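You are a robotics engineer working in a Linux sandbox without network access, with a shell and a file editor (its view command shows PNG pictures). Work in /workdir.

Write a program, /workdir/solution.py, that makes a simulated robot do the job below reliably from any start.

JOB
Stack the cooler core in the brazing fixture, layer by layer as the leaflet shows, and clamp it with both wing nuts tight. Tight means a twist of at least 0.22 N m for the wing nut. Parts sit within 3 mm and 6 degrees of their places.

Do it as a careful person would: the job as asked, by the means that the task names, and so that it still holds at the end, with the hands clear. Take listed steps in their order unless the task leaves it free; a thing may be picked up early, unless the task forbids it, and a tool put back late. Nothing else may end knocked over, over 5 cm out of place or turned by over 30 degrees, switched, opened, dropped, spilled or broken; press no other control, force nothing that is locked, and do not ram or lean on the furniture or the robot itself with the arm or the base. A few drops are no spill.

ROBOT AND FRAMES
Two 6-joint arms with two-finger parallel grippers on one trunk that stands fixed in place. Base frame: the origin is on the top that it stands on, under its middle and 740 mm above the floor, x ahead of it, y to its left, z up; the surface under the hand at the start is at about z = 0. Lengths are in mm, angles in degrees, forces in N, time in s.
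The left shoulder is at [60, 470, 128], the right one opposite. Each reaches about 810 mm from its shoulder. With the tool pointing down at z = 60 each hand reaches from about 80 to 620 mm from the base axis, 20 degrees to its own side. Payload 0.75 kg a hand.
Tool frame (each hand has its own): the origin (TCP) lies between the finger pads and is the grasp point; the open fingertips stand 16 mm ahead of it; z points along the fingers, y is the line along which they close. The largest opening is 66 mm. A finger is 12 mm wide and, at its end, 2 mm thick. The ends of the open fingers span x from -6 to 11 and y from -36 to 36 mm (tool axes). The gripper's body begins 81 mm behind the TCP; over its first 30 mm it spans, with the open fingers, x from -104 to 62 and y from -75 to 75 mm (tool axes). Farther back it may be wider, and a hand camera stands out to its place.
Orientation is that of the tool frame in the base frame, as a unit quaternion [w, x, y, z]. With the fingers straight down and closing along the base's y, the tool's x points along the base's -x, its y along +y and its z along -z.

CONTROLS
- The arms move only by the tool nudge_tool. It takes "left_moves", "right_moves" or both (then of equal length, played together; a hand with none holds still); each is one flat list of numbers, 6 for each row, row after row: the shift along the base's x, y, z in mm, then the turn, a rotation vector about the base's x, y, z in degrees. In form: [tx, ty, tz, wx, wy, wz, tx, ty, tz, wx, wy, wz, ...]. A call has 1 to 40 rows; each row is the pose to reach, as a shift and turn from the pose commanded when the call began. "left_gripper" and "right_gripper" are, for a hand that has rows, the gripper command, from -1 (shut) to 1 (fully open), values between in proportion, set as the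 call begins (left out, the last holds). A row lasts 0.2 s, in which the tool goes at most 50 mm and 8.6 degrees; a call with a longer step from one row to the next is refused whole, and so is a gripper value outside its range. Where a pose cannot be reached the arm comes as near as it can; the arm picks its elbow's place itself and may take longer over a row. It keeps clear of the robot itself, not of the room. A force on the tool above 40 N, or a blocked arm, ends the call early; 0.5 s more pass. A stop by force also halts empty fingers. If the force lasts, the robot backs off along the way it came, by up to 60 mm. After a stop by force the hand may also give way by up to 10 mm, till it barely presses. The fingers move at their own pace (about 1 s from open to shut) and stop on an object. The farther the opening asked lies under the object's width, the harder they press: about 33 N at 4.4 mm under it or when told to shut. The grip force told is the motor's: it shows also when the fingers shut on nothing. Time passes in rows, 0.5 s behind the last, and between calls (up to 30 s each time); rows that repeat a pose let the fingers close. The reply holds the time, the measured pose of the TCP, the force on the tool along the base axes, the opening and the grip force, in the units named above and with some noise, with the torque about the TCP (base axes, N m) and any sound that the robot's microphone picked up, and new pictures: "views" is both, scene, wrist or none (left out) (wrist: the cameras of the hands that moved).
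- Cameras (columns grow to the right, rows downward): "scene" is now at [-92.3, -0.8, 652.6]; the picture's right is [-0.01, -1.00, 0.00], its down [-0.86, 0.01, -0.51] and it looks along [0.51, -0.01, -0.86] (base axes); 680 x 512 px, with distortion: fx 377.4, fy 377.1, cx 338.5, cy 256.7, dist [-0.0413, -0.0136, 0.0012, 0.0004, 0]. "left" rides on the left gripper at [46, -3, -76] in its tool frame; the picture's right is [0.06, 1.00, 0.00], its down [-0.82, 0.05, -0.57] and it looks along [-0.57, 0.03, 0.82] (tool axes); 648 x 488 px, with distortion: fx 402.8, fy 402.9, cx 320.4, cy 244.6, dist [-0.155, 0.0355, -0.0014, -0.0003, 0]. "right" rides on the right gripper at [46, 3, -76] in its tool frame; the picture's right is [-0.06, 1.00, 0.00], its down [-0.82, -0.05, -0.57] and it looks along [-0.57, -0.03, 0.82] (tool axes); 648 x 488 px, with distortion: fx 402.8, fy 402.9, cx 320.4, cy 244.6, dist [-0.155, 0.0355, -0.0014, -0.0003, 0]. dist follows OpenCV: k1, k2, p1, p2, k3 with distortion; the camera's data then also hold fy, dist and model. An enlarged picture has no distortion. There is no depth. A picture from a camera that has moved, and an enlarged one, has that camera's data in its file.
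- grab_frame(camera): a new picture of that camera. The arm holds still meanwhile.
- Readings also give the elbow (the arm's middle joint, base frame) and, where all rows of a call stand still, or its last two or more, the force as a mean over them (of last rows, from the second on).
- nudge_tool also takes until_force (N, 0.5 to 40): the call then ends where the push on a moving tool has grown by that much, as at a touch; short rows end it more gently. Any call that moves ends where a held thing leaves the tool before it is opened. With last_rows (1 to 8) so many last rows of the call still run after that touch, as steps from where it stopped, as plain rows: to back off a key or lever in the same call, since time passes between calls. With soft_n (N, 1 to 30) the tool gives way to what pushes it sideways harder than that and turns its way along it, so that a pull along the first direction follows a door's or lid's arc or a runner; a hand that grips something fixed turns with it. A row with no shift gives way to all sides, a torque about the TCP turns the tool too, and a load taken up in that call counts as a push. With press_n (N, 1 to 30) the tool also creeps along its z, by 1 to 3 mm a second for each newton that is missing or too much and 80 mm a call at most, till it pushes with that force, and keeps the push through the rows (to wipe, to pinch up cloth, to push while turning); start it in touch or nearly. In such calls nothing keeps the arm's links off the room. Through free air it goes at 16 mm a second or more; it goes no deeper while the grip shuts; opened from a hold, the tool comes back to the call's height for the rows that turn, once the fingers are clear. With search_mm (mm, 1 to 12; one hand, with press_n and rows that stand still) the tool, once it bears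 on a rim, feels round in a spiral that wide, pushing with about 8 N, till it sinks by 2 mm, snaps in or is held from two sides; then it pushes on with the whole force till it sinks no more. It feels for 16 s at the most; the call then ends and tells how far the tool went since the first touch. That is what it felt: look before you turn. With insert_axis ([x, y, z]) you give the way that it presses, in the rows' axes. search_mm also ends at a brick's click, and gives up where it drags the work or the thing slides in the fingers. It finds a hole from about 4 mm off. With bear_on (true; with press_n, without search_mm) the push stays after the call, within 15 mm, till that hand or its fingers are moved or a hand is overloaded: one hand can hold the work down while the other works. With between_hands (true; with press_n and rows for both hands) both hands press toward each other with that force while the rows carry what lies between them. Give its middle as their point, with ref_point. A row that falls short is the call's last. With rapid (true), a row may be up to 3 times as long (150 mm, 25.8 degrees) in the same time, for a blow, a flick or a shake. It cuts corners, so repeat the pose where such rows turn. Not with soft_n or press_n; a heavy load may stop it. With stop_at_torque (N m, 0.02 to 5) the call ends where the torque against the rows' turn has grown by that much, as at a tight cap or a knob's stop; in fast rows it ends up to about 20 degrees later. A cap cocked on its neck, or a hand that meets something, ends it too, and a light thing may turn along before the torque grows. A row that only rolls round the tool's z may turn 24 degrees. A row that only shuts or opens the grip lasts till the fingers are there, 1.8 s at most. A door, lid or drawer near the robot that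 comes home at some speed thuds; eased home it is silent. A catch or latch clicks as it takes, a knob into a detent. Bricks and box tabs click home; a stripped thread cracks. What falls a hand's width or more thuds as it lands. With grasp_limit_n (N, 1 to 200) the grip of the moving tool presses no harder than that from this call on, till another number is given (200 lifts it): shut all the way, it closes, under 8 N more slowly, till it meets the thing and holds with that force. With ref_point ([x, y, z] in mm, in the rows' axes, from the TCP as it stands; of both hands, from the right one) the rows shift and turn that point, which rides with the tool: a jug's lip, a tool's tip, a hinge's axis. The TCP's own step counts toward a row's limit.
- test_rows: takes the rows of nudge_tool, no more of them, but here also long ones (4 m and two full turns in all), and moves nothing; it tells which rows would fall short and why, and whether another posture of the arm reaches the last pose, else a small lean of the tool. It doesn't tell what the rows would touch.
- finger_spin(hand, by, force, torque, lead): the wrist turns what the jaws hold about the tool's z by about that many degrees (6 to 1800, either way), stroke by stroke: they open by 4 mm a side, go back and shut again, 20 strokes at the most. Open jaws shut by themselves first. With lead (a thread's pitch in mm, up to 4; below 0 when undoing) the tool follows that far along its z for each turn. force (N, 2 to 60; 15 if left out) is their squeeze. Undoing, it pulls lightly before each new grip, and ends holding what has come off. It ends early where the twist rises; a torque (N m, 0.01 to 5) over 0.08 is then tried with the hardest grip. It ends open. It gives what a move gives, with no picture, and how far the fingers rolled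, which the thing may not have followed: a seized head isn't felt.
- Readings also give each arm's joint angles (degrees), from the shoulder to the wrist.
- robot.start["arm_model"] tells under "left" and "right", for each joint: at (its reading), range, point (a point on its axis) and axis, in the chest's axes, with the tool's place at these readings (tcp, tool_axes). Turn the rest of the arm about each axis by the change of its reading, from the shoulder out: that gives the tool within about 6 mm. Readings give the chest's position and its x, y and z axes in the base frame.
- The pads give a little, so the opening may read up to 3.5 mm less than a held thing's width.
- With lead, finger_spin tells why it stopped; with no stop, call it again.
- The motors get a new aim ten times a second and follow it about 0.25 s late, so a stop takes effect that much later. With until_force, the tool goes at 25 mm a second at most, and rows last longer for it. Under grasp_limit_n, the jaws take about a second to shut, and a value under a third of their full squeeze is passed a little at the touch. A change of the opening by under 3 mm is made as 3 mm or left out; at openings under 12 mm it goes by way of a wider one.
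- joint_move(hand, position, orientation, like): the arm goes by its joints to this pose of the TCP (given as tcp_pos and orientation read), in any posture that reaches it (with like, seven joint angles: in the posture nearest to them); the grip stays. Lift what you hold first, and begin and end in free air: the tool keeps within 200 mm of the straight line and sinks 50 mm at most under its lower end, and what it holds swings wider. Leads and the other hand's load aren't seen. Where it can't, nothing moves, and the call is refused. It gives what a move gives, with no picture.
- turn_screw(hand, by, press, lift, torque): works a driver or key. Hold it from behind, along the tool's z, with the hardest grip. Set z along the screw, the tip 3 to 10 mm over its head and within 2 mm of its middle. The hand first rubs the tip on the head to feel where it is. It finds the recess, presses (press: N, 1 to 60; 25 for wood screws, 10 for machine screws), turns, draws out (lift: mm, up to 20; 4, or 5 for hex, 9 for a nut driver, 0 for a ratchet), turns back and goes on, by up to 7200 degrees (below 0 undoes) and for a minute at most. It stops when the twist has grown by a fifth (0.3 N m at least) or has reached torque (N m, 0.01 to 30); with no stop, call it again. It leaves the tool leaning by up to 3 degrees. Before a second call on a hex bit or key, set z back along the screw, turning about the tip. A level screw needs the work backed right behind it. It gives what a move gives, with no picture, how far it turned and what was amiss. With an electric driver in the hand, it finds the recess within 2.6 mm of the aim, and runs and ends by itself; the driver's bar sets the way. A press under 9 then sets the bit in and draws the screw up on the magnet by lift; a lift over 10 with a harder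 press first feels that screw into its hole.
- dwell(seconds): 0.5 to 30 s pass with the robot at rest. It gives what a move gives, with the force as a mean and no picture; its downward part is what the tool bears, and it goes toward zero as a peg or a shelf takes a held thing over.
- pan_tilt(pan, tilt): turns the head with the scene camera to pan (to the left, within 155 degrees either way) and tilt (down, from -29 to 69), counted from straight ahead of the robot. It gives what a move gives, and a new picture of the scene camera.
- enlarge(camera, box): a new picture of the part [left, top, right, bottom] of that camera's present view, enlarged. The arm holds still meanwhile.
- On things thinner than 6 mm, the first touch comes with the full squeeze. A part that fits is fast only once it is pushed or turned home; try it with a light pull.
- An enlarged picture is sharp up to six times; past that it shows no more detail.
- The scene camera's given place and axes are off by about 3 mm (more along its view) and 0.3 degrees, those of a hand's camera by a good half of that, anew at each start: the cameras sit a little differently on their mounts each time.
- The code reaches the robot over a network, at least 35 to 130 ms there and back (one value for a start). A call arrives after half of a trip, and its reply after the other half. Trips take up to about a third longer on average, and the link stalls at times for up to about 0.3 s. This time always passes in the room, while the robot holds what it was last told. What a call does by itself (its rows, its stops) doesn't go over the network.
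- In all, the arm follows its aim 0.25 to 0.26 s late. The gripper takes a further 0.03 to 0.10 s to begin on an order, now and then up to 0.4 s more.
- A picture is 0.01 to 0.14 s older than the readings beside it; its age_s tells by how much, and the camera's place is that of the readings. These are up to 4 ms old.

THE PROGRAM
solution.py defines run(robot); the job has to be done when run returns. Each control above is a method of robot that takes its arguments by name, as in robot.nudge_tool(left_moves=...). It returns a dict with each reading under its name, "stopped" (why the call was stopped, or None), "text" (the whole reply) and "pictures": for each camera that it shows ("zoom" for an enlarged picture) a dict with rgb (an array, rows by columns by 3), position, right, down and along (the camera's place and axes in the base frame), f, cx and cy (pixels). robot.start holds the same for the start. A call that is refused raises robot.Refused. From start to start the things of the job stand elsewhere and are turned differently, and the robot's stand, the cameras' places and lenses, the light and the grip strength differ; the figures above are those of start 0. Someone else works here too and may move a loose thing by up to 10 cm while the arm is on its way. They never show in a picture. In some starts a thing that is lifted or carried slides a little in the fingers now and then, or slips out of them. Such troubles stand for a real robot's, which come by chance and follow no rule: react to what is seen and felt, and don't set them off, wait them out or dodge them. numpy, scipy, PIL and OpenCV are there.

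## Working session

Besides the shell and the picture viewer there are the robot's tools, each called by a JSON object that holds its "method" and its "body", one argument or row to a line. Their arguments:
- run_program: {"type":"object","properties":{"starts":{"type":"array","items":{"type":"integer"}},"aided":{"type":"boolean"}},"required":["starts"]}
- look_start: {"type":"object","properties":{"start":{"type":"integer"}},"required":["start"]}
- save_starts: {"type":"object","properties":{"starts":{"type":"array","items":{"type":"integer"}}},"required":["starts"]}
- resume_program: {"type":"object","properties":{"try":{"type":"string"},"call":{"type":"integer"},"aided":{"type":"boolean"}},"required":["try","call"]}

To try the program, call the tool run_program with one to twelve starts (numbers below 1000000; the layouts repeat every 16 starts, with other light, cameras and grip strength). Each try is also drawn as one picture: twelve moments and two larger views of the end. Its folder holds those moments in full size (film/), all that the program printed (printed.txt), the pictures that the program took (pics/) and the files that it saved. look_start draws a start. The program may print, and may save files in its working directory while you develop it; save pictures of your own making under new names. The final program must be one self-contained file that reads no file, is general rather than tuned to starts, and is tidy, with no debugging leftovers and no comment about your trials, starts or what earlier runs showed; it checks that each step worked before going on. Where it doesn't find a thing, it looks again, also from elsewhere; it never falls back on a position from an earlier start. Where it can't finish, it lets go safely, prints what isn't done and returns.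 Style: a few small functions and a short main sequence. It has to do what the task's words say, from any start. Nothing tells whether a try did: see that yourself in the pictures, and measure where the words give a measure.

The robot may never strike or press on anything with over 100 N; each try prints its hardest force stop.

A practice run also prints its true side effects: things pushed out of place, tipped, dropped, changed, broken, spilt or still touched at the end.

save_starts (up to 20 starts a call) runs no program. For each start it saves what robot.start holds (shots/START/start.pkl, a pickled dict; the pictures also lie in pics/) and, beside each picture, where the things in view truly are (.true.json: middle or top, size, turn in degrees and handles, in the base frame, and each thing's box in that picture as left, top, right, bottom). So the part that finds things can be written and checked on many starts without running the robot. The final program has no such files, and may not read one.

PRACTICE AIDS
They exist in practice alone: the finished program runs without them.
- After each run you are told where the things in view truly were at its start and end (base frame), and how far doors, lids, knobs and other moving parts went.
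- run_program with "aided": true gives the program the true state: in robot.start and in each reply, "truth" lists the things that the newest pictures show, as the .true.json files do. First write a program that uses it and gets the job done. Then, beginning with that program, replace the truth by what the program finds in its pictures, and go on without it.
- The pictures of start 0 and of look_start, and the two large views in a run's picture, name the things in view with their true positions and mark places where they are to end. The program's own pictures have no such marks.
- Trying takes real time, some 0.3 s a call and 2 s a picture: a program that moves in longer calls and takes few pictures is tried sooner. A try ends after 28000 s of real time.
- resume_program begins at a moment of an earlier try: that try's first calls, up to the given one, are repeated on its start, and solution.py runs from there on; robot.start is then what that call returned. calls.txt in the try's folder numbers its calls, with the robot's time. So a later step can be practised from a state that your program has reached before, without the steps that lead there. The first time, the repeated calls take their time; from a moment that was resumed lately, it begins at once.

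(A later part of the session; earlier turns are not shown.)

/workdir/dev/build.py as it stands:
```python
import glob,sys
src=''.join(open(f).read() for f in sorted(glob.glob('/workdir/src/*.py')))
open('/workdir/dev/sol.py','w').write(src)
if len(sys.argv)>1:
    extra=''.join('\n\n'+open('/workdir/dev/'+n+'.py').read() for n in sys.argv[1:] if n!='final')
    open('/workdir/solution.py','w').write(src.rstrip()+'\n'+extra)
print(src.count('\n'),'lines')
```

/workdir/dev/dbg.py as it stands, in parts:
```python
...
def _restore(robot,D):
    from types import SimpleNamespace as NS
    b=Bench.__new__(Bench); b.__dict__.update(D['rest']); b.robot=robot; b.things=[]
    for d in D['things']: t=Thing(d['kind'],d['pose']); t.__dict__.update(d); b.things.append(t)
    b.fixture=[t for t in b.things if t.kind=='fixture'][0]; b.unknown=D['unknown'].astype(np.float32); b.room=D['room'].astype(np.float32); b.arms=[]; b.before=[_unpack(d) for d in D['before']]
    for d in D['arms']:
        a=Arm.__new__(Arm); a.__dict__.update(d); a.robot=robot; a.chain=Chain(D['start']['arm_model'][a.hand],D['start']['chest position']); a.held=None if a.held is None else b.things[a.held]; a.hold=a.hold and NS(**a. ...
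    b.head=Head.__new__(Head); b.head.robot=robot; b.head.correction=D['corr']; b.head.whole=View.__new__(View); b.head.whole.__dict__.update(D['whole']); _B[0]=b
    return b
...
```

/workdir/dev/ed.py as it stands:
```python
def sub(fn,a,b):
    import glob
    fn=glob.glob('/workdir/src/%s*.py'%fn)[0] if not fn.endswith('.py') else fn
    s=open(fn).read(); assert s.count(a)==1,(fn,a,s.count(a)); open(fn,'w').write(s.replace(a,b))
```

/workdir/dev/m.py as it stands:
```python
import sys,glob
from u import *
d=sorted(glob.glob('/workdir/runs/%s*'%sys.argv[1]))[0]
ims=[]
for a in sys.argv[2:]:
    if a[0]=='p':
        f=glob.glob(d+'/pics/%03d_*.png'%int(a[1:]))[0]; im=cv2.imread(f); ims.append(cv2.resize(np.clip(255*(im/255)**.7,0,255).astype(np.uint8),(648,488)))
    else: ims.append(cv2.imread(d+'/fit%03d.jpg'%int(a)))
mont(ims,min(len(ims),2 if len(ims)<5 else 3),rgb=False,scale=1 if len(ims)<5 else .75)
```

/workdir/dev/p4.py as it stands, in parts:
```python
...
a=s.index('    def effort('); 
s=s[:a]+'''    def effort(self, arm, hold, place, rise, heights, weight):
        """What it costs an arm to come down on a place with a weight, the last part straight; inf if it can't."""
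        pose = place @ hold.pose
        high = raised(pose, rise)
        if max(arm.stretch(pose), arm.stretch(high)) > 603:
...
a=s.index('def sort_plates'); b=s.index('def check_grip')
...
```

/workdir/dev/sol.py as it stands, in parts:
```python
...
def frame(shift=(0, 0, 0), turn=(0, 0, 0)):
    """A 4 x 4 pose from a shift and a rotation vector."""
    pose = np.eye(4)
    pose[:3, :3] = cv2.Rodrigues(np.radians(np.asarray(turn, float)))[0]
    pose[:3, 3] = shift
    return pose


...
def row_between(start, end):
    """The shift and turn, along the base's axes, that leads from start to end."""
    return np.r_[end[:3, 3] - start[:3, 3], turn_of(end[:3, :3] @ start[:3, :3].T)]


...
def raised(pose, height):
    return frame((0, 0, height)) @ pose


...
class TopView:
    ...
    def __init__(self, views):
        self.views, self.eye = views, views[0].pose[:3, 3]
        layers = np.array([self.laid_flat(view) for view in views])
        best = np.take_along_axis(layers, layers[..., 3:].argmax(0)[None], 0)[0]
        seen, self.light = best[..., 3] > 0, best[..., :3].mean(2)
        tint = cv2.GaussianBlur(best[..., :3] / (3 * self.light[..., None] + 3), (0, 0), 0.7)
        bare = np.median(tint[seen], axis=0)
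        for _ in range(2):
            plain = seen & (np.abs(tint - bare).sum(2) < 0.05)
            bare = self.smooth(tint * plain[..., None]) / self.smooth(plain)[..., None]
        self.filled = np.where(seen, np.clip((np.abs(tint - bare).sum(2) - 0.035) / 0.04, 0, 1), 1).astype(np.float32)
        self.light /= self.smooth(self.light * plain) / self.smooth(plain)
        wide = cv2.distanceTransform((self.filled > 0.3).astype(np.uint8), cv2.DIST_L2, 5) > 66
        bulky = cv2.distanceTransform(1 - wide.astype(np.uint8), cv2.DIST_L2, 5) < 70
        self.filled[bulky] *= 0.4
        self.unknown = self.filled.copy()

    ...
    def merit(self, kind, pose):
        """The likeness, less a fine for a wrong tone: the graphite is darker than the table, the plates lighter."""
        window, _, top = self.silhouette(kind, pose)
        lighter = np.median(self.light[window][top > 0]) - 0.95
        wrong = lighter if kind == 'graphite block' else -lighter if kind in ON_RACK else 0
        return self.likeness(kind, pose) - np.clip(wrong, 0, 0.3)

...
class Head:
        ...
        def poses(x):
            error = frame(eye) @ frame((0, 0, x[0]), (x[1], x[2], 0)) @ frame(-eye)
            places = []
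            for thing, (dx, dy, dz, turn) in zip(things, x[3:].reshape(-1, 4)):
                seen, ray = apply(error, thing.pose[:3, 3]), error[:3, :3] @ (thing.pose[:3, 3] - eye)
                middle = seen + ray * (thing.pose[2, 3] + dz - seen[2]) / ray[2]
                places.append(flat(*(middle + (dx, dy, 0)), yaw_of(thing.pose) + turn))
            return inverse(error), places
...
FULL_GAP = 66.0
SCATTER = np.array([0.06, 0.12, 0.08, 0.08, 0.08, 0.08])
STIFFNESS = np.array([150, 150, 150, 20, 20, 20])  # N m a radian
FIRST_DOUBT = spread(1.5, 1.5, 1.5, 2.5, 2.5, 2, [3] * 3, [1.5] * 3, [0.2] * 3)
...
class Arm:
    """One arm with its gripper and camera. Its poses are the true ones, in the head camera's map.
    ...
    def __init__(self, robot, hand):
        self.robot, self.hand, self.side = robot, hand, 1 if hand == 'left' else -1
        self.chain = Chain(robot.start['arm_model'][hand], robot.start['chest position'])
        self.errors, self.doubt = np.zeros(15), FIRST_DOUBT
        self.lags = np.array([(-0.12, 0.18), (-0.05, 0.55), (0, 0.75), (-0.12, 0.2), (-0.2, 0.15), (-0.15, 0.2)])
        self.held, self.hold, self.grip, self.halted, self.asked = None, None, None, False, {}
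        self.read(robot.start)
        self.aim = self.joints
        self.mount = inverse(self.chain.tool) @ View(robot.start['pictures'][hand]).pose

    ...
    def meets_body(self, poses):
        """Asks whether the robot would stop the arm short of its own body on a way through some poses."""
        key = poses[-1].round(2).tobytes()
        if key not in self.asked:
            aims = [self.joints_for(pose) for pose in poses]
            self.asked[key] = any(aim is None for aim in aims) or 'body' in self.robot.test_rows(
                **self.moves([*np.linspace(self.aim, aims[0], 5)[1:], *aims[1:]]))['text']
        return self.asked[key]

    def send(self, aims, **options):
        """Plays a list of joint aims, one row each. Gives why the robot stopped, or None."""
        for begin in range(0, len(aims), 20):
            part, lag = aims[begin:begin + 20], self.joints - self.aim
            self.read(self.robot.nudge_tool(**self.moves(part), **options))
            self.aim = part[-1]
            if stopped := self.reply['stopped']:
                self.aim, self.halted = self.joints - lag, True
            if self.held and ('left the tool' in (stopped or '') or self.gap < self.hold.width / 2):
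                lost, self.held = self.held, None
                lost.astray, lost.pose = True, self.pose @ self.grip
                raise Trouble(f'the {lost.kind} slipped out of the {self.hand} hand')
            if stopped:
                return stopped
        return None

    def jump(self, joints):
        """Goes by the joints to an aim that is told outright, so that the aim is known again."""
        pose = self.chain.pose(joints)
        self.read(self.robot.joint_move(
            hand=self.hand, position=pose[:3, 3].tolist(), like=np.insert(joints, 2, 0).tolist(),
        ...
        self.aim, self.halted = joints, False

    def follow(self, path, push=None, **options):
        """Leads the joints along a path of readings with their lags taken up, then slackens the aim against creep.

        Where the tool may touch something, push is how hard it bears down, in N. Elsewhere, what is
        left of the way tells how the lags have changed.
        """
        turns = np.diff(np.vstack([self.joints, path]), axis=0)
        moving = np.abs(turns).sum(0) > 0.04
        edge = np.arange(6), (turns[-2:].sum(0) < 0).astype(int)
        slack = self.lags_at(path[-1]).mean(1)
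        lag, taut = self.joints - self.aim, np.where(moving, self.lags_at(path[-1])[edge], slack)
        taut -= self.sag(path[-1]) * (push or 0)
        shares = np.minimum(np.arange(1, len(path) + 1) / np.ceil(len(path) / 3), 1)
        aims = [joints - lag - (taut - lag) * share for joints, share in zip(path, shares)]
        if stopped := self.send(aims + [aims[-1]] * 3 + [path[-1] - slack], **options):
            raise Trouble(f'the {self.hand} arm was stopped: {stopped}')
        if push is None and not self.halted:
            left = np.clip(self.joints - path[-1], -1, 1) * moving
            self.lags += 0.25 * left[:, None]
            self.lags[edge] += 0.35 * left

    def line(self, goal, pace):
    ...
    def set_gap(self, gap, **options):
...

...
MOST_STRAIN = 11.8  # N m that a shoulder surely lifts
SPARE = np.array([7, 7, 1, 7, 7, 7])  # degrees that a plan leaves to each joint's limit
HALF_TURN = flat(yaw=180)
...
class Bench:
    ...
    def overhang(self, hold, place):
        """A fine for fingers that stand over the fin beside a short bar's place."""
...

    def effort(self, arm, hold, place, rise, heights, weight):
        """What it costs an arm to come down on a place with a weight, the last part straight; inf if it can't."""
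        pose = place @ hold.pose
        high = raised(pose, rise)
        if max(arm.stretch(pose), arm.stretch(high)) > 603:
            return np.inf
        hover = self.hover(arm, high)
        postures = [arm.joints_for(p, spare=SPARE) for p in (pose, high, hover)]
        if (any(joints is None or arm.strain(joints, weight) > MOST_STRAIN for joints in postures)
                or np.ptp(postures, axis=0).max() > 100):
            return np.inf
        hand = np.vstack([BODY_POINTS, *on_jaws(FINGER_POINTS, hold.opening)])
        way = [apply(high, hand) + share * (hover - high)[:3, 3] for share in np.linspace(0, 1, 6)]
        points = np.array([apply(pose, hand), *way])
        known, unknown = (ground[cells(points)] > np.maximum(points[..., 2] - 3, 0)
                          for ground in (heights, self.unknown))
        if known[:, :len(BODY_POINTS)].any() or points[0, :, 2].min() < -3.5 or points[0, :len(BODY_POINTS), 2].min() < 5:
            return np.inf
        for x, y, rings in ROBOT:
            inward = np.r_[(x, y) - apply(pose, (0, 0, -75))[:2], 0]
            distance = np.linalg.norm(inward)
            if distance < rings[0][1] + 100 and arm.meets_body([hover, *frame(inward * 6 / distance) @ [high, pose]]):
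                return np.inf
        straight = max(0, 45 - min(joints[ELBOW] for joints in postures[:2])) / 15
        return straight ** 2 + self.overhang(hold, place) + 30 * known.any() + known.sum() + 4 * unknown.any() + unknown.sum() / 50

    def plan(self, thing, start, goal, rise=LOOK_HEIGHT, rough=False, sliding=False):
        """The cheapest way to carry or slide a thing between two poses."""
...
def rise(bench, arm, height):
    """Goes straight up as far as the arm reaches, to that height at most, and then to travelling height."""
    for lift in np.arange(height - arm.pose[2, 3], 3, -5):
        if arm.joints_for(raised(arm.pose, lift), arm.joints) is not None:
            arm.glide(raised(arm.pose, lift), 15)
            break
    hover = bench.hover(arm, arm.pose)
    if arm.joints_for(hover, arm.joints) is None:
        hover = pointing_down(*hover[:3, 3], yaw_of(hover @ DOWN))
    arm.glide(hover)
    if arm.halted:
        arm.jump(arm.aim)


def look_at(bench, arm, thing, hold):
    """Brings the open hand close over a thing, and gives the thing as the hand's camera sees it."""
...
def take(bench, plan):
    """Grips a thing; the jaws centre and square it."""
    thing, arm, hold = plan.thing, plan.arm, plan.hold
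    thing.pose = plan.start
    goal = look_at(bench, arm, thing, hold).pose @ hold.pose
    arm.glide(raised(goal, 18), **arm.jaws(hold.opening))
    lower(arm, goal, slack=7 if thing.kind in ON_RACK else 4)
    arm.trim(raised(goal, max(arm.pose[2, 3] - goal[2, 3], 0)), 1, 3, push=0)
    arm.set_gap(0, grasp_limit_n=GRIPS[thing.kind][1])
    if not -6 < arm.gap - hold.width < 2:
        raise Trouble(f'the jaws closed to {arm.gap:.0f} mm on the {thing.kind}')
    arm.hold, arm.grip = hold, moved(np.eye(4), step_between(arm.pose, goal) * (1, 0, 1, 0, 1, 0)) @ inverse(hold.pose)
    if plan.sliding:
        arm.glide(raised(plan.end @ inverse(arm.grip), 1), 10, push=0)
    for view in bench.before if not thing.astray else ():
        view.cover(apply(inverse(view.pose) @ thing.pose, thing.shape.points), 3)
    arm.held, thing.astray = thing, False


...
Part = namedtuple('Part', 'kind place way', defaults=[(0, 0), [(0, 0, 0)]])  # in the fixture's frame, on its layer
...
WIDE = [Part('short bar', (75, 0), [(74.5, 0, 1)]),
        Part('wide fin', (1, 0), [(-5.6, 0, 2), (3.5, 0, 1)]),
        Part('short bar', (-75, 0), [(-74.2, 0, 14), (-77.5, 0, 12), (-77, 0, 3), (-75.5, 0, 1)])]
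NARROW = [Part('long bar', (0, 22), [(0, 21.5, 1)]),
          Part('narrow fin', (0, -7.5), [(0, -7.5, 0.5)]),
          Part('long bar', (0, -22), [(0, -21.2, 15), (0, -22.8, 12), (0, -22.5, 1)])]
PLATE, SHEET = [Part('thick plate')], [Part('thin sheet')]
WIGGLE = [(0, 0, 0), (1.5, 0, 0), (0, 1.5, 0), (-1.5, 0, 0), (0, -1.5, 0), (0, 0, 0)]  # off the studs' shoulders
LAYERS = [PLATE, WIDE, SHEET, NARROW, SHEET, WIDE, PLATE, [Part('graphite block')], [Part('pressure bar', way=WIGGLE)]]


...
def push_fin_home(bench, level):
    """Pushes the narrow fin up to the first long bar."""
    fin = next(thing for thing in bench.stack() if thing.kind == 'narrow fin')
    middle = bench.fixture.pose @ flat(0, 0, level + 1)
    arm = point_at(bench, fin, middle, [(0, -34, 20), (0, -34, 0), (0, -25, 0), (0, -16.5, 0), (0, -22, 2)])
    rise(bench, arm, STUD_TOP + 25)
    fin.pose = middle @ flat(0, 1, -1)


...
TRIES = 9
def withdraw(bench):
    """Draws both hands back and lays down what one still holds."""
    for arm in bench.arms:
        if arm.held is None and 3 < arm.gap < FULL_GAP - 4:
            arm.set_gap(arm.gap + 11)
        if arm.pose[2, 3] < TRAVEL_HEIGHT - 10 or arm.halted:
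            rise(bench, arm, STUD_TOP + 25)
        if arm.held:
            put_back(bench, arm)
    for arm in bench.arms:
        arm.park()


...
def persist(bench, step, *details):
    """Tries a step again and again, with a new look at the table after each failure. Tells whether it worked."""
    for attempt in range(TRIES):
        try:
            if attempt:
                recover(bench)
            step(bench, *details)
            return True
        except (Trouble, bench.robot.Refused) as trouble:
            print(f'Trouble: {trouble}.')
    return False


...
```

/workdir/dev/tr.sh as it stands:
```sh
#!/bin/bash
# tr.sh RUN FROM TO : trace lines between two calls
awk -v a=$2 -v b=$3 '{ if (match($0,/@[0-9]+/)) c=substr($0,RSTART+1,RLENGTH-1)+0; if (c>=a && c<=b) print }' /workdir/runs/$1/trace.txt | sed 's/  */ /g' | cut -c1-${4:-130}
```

```bash
cd /workdir/dev; dev_tr=./tr.sh; $dev_tr 039_start229 345 440 130 | grep "==\|lower z[1-4]\|stack_part" ; $dev_tr 039_start229 614 700 130 | grep "==\|lower z[1-4]\|stack_part"; python3 m.py 039_start229 76 84 83 95
```

```text
 lower z36 [ 0.1 0.1 0. -0.2 -0.1 0.1] @353
 lower z34 [-0.4 -3. 1.8 -0.7 -0.1 -0.1] @354
 lower z25 [-1.8 -2.5 0.5 -0.4 -0. -0.1] @356
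 lower z23 [ 0.3 -3.3 1. -0.3 -0.1 -0. ] @357
 fit 60 @369 stack_part/head short bar q 0.98/83 s 0.97 x [-0. 0.9 0.1 -0. -0.4 -0. ]
== thin sheet @369 t683
 lower z35 [ 0.6 -0.1 0.4 -0. -0.2 0. ] @373
 lower z28 [-0.6 0.3 0.7 -0. 0.1 0.1] @387
 fit 66 @396 stack_part/head thin sheet q 0.86/214 s 0.82 x [ 0.3 0.5 0.2 0.1 -0.1 0. ]
== long bar @396 t738
 lower z34 [-0.2 -0.3 -0.1 -0.1 -0.1 0. ] @400
 lower z4 [ 0.2 -1. 1. -0.2 -0.1 0.1] @403
 lower z35 [-1.4 0.3 0.7 0.1 0.1 -0.2] @415
 fit 72 @425 stack_part/head long bar q 0.99/195 s 0.92 x [-0.1 0.5 0.2 -0.1 0. -0.2]
== narrow fin @425 t794
 lower z33 [-0.6 -0.3 0.5 -0.2 -0.1 -0. ] @429
 lower z3 [-0.1 -0.2 0.9 -0.1 -0.3 -0.2] @432
 lower z47 [-0.2 -0.2 0.2 0.2 0.2 -0. ] @615
 lower z44 [ 0.4 1.1 -1.9 0.3 -0. 0. ] @617
 lower z38 [ 0. -0.2 -0.1 0.2 0. 0. ] @618
 fit 95 @627 stack_part/head long bar q 0.99/188 s 0.99 x [-1.9 1.9 0.3 0.2 -0.2 0.6]
 lower z44 [ 0.9 -0.7 0.7 -0.2 -0.2 -0.1] @631
 fit 96 @643 stack_part/head long bar q 0.99/189 s 0.89 x [ 0.6 0.3 0.1 0.2 -0. -0.2]
 lower z44 [-0.6 -0.9 0.7 -0. 0.1 -0.1] @647
 fit 97 @659 stack_part/head long bar q 0.93/187 s 0.87 x [ 1. -0.7 -0.1 -0.1 0. 0.1]
== thin sheet @659 t1288
 lower z35 [-0.8 -0.2 0.1 -0. 0.1 0.1] @663
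 lower z39 [-0.7 -0.1 0.5 0.1 -0.1 0. ] @681
 fit 103 @690 stack_part/head thin sheet q 0.75/217 s 0.67 x [ 0.7 -0. -0.1 0.1 -0.1 0.2]
== short bar @690 t1350
 lower z32 [-0.2 0.1 5.6 0.4 -0.1 0. ] @695
 lower z1 [-0.3 0.4 1.9 0.1 -0. -0.2] @698
```

View /workdir/v.png

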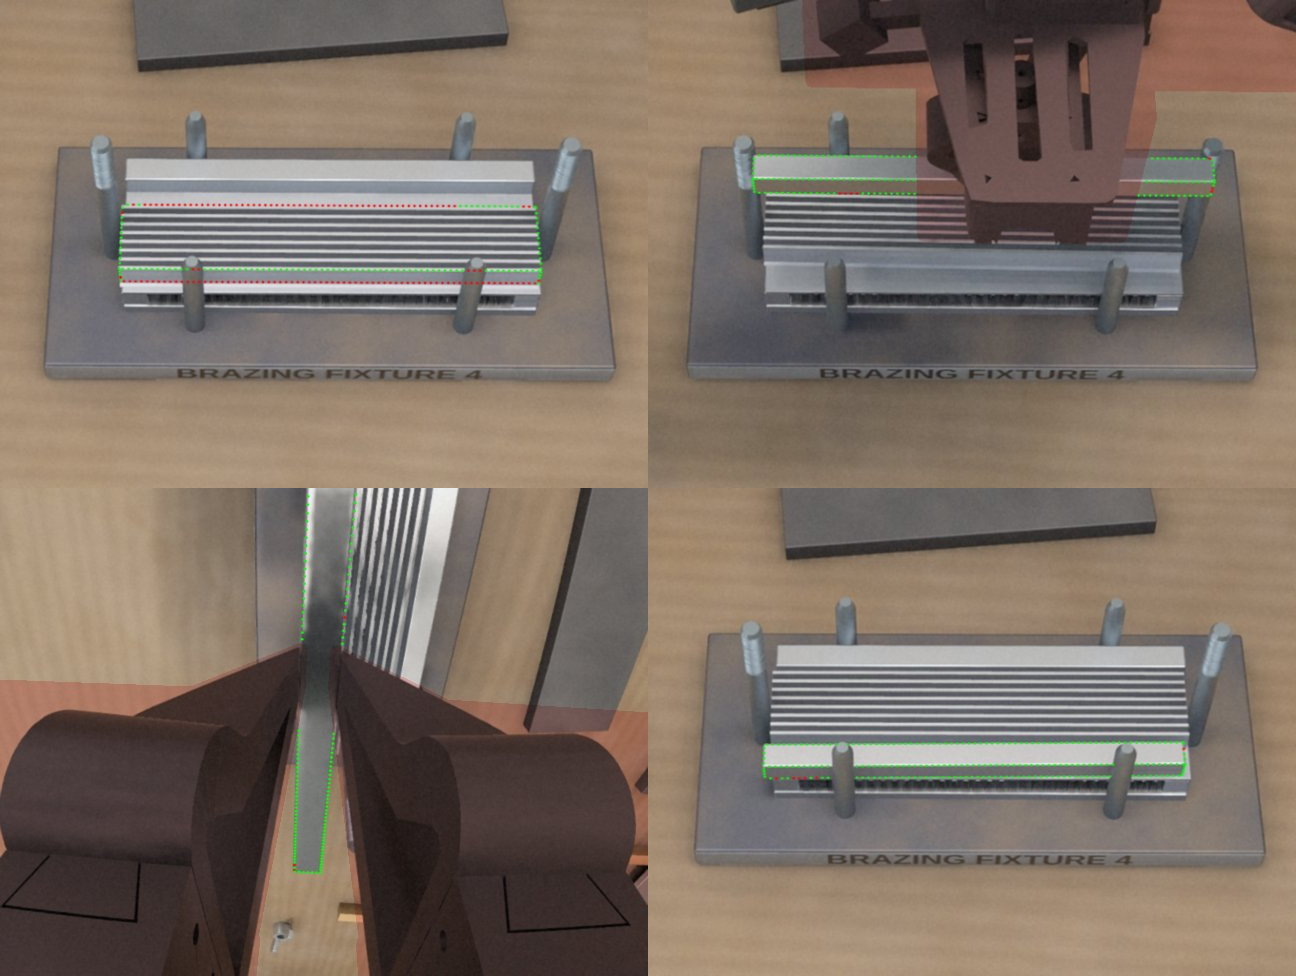

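```bash
cd /workdir/dev; cat e35.py e34.py; cat x0.py xt.py; sed -n 120,126p ../src/50_arm.py; cp -r ../src src_039
```

```text
from d import *
from e34 import state
import collections
def red(top,kind,pose):
    w,_,t=top.silhouette(kind,pose); return np.median(top.red[w][t>0])
R=collections.defaultdict(list)
for run in sorted(glob.glob('/workdir/runs/039_*'))+sorted(glob.glob('/workdir/runs/035_*'))[:6]:
    L=load(run); V=[View(pic(r['pictures']['zoom'])) for n,k,r,c in L if n=='enlarge' and tuple(k['box']) in Head.TILES][:6]
    D,th,fx=state(sorted(glob.glob(run+'/state_thickplate*'),key=lambda f:int(f.split('_')[-1][:-2]))[0])
    for v in V: v.pose=D['corr']@v.pose
    top=TopView(V); layers=np.array([top.laid_flat(v) for v in V]); best=np.take_along_axis(layers,layers[...,3:].argmax(0)[None],0)[0]
    tint=cv2.GaussianBlur(best[...,:3]/(3*best[...,:3].mean(2)[...,None]+3),(0,0),.7); r=tint[...,0]-tint[...,2]; bare=np.median(r[(top.filled<.1)]); top.red=r/bare
    for t in th: R[t.kind].append(red(top,t.kind,t.pose))
    pl=sorted([t for t in th if t.kind in ON_RACK],key=lambda t:t.pose[0,3]); m=pl[1].pose.copy(); m[:3,3]=(pl[1].pose[:3,3]+pl[2].pose[:3,3])/2
    line=top.red[cells(apply(m,np.c_[np.arange(-70,70),np.zeros(140),np.zeros(140)]))]
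    print(run[-3:],'bare %.3f'%bare,'rack max %.2f'%np.percentile(line,92))
for k,v in R.items(): print(k,np.round([min(v),np.median(v),max(v)],2))
from d import *
import zlib,re
exec(open('dbg.py').read().split('def _unpack')[1].join(['def _unpack','']).split('def _save')[0])
def state(f):
    D=pickle.loads(zlib.decompress(open(f,'rb').read())); th=[]
    for d in D['things']: t=Thing(d['kind'],d['pose']); t.__dict__.update(d); th.append(t)
    return D,th,[t for t in th if t.kind=='fixture'][0]
if __name__=='__main__':
  rows=[]
  for run in sorted(glob.glob('/workdir/runs/035_start*')):
    done=set()
    for f in sorted(glob.glob(run+'/state_shortbar_*.z'),key=lambda f:int(f.split('_')[-1][:-2])):
        D,th,fx=state(f); st=[t for t in th if t.stacked]
        if len(st) not in(3,11) or len(st) in done: continue
        done.add(len(st)); v=_unpack(D['before'][1]); v.open[:]=1; z=17 if len(st)==3 else 40
        xs,ys=np.meshgrid(np.arange(-85,85,1/6),np.arange(-6,6,1/2))
        im=v.colours(v.pixels(apply(inverse(v.pose)@fx.pose,np.dstack([xs,ys-12,0*xs+z+10])))); im=np.clip(255*(im/255)**.8,0,255).astype(np.uint8)
        im=np.hstack([im[:,:250],im[:,-250:]]); im=cv2.resize(im,None,fx=2,fy=1.3); cv2.putText(im,run[-3:],(0,14),0,.5,(255,0,0),1)
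        for x in (-69.5+1,69.5+1): c=int((x+85)*12) if x<0 else int(1000-(85-x)*12); im[:8,c]=(255,0,0)
        rows.append(im)
  mont(rows,1)
run=_wrap(run)
def _exp(robot):
    seen=set()
    for cam in ('scene','left','right'):
        r=robot.grab_frame(camera=cam)
        for u in r['truth']:
            k=(u['name'],tuple(u['centre']))
            if k not in seen and (u['centre'][2]>38 or 'fixture' in u['name']) and abs(u['centre'][1])<200: seen.add(k); _print(u['name'],u['centre'],u['yaw'],u['tilt'],u['foot_top_z'])
    r=robot.enlarge(camera='scene',box=[200,230,400,380])
run=_wrap(_exp)
    def lags_at(self, joints):
        """How far each joint rests behind its aim after a turn up and down; both grow with the load."""
        carried = self.sag(joints) * (self.held.weight if self.held else 0)
        own = np.outer(np.arange(6) == SHOULDER, (0.04, 0.235)) * self.strain(joints, 0)
        return self.lags + own + carried[:, None]

    def moves(self, aims):
```

```bash
cd /workdir/dev; python3 e35.py 2>&1 | tail -32
```

```text
220 bare 0.137 rack max 1.50
221 bare 0.159 rack max 1.51
222 bare 0.196 rack max 1.31
223 bare 0.150 rack max 1.48
224 bare 0.175 rack max 1.41
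225 bare 0.228 rack max 1.28
226 bare 0.174 rack max 1.40
227 bare 0.185 rack max 1.39
228 bare 0.187 rack max 1.31
229 bare 0.167 rack max 1.44
230 bare 0.169 rack max 1.43
231 bare 0.198 rack max 1.29
208 bare 0.171 rack max 1.42
209 bare 0.141 rack max 1.44
210 bare 0.166 rack max 1.47
211 bare 0.156 rack max 1.49
212 bare 0.175 rack max 1.31
213 bare 0.152 rack max 1.51
long bar [-0.11  0.14  0.47]
graphite block [-0.12  0.11  0.37]
pressure bar [-0.04  0.15  0.4 ]
wide fin [-0.29 -0.02  0.3 ]
fixture [-0.07  0.15  0.4 ]
thick plate [-0.2   0.12  0.36]
narrow fin [-0.26 -0.02  0.3 ]
thin sheet [-0.29 -0.04  0.25]
short bar [-0.13  0.05  0.36]
wing nut [-0.01  0.27  0.51]
```

```bash
cd /workdir/dev; cat > p17.py <<'E'
from ed import sub
# guard, re-sync, bounded lags
sub('50','''STIFFNESS = np''','''LAGS = np.array([(-0.15, 0.1), (-0.05, 0.6), (0, 0.7), (-0.12, 0.12), (-0.15, 0.2), (-0.18, 0.12)])
STIFFNESS = np''')
sub('50','''        self.errors, self.doubt = np.zeros(15), FIRST_DOUBT
        self.lags = np.array([(-0.12, 0.18), (-0.05, 0.55), (0, 0.75), (-0.12, 0.2), (-0.2, 0.15), (-0.15, 0.2)])
        self.held, self.hold, self.grip, self.halted, self.asked = None, None, None, False, {}
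''','''        self.errors, self.doubt, self.lags = np.zeros(15), FIRST_DOUBT, LAGS
        self.held, self.hold, self.grip, self.halted, self.asked, self.tried = None, None, None, False, {}, []
''')
sub('50','''        key = poses[-1].round(2).tobytes()
        if key not in self.asked:
''','''        key = poses[-1].round(2).tobytes(), self.held is None
        if key not in self.asked:
            if self.held is None and self.gap < FULL_GAP - 3:
                self.set_gap(FULL_GAP)
''')
sub('50','''            if stopped := self.reply['stopped']:
''','''            if stopped := self.reply['stopped'] or 'out of reach' * ('out of reach' in self.reply['text']):
''')
sub('50','''            left = np.clip(self.joints - path[-1], -1, 1) * moving
            self.lags += 0.25 * left[:, None]
            self.lags[edge] += 0.35 * left
''','''            left, rates = np.clip(self.joints - path[-1], -1, 1) * moving, np.full((6, 2), 0.25)
            rates[edge] = 0.6
            self.lags = np.clip(self.lags + rates * left[:, None], LAGS - 0.5, LAGS + 0.5)
''')
sub('70','''    if arm.halted:
        arm.jump(arm.aim)
''','''    arm.jump(arm.aim)
''')
sub('60','''arm.meets_body([hover, *frame(inward * 6 / distance) @ [high, pose]])''','''arm.meets_body([hover, *frame(inward * 6 / distance) @ [high, raised(pose, -8)]])''')
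sub('60','SPARE = np.array([7, 7, 1, 7, 7, 7])','SPARE = np.array([7, 7, 4, 7, 7, 7])')
# variety on retries
sub('60','''        return straight ** 2 + self.overhang(hold, place) + 30 * known.any() + known.sum() + 4 * unknown.any() + unknown.sum() / 50
''','''        repeats = sum(np.linalg.norm(row_between(tried, pose)) < 8 for tried in arm.tried)
        touches = 30 * known.any() + known.sum() + 4 * unknown.any() + unknown.sum() / 50
        return straight ** 2 + 2 * repeats + touches + self.overhang(hold, place)
''')
sub('70','''    thing.pose = plan.start
    goal = look_at(''','''    thing.pose = plan.start
    arm.tried += [plan.start @ hold.pose, plan.end @ hold.pose]
    goal = look_at(''')
sub('90','''    for attempt in range(TRIES):
''','''    for arm in bench.arms:
        arm.tried = []
    for attempt in range(TRIES):
''')
# wood is not metal
sub('40','''        self.light /= self''','''        self.redder = (tint - bare) @ (1, 0, -1)
        self.light /= self''')
sub('40','''        """The likeness, less a fine for a wrong tone: the graphite is darker than the table, the plates lighter."""''','''        """The likeness, less fines for a wrong tone: all is greyer than the table, graphite darker, plates lighter."""''')
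sub('40','''        lighter = np.median(self.light[window][top > 0]) - 0.95
''','''        lighter, redder = np.median(self.light[window][top > 0]) - 0.95, np.median(self.redder[window][top > 0])
''')
sub('40','''- np.clip(wrong, 0, 0.3)''','''- np.clip(wrong, 0, 0.3) - np.clip(10 * redder, 0, 0.5)''')
# stud shoulders
sub('70','''PLATE, SHEET = [Part('thick plate')], [Part('thin sheet')]
WIGGLE = [(0, 0, 0), (1.5, 0, 0), (0, 1.5, 0), (-1.5, 0, 0), (0, -1.5, 0), (0, 0, 0)]  # off the studs' shoulders
LAYERS = [PLATE, WIDE, SHEET, NARROW, SHEET, WIDE, PLATE, [Part('graphite block')], [Part('pressure bar', way=WIGGLE)]]
''','''# The top parts are eased to and fro, off the shoulders below the studs' threads.
TOP_PLATE = [Part('thick plate', way=[(0, 0, 16), (2, 0, 14), (-2, 0, 11), (0, 0, 0)])]
GRAPHITE = [Part('graphite block', way=[(0, 0, 11), (2, 0, 9), (-2, 0, 6), (0, 0, 0)])]
CLAMP = [Part('pressure bar', way=[(0, 0, 0), (1.5, 0, 0), (0, 1.5, 0), (-1.5, 0, 0), (0, -1.5, 0), (0, 0, 0)])]
SHEET = [Part('thin sheet')]
LAYERS = [[Part('thick plate')], WIDE, SHEET, NARROW, SHEET, WIDE, TOP_PLATE, GRAPHITE, CLAMP]
''')
sub('70','(0, -16.5, 0), (0, -22, 2)','(0, -15, 0), (0, -22, 2)')
sub('dbg.py',"a=Arm.__new__(Arm); a.__dict__.update(d);","a=Arm.__new__(Arm); a.tried=[]; a.__dict__.update(d);")
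E
python3 p17.py; python3 build.py; grep -n "halted" ../src/*
```

```text
1828 lines
../src/50_arm.py:71:        self.held, self.hold, self.grip, self.halted, self.asked, self.tried = None, None, None, False, {}, []
../src/50_arm.py:152:                self.aim, self.halted = self.joints - lag, True
../src/50_arm.py:167:        self.aim, self.halted = joints, False
../src/50_arm.py:185:        if push is None and not self.halted:
../src/90_main.py:13:        if arm.pose[2, 3] < TRAVEL_HEIGHT - 10 or arm.halted:
```

```bash
cd /workdir/dev; cat > p18.py <<'E'
from ed import sub
sub('50','''            if stopped := self.reply['stopped'] or 'out of reach' * ('out of reach' in self.reply['text']):
''','''            stopped = self.reply['stopped'] or ('it fell short' if 'out of reach' in self.reply['text'] else None)
            if stopped:
''')
E
python3 p18.py; python3 build.py dbg x0
```

```text
1829 lines
```

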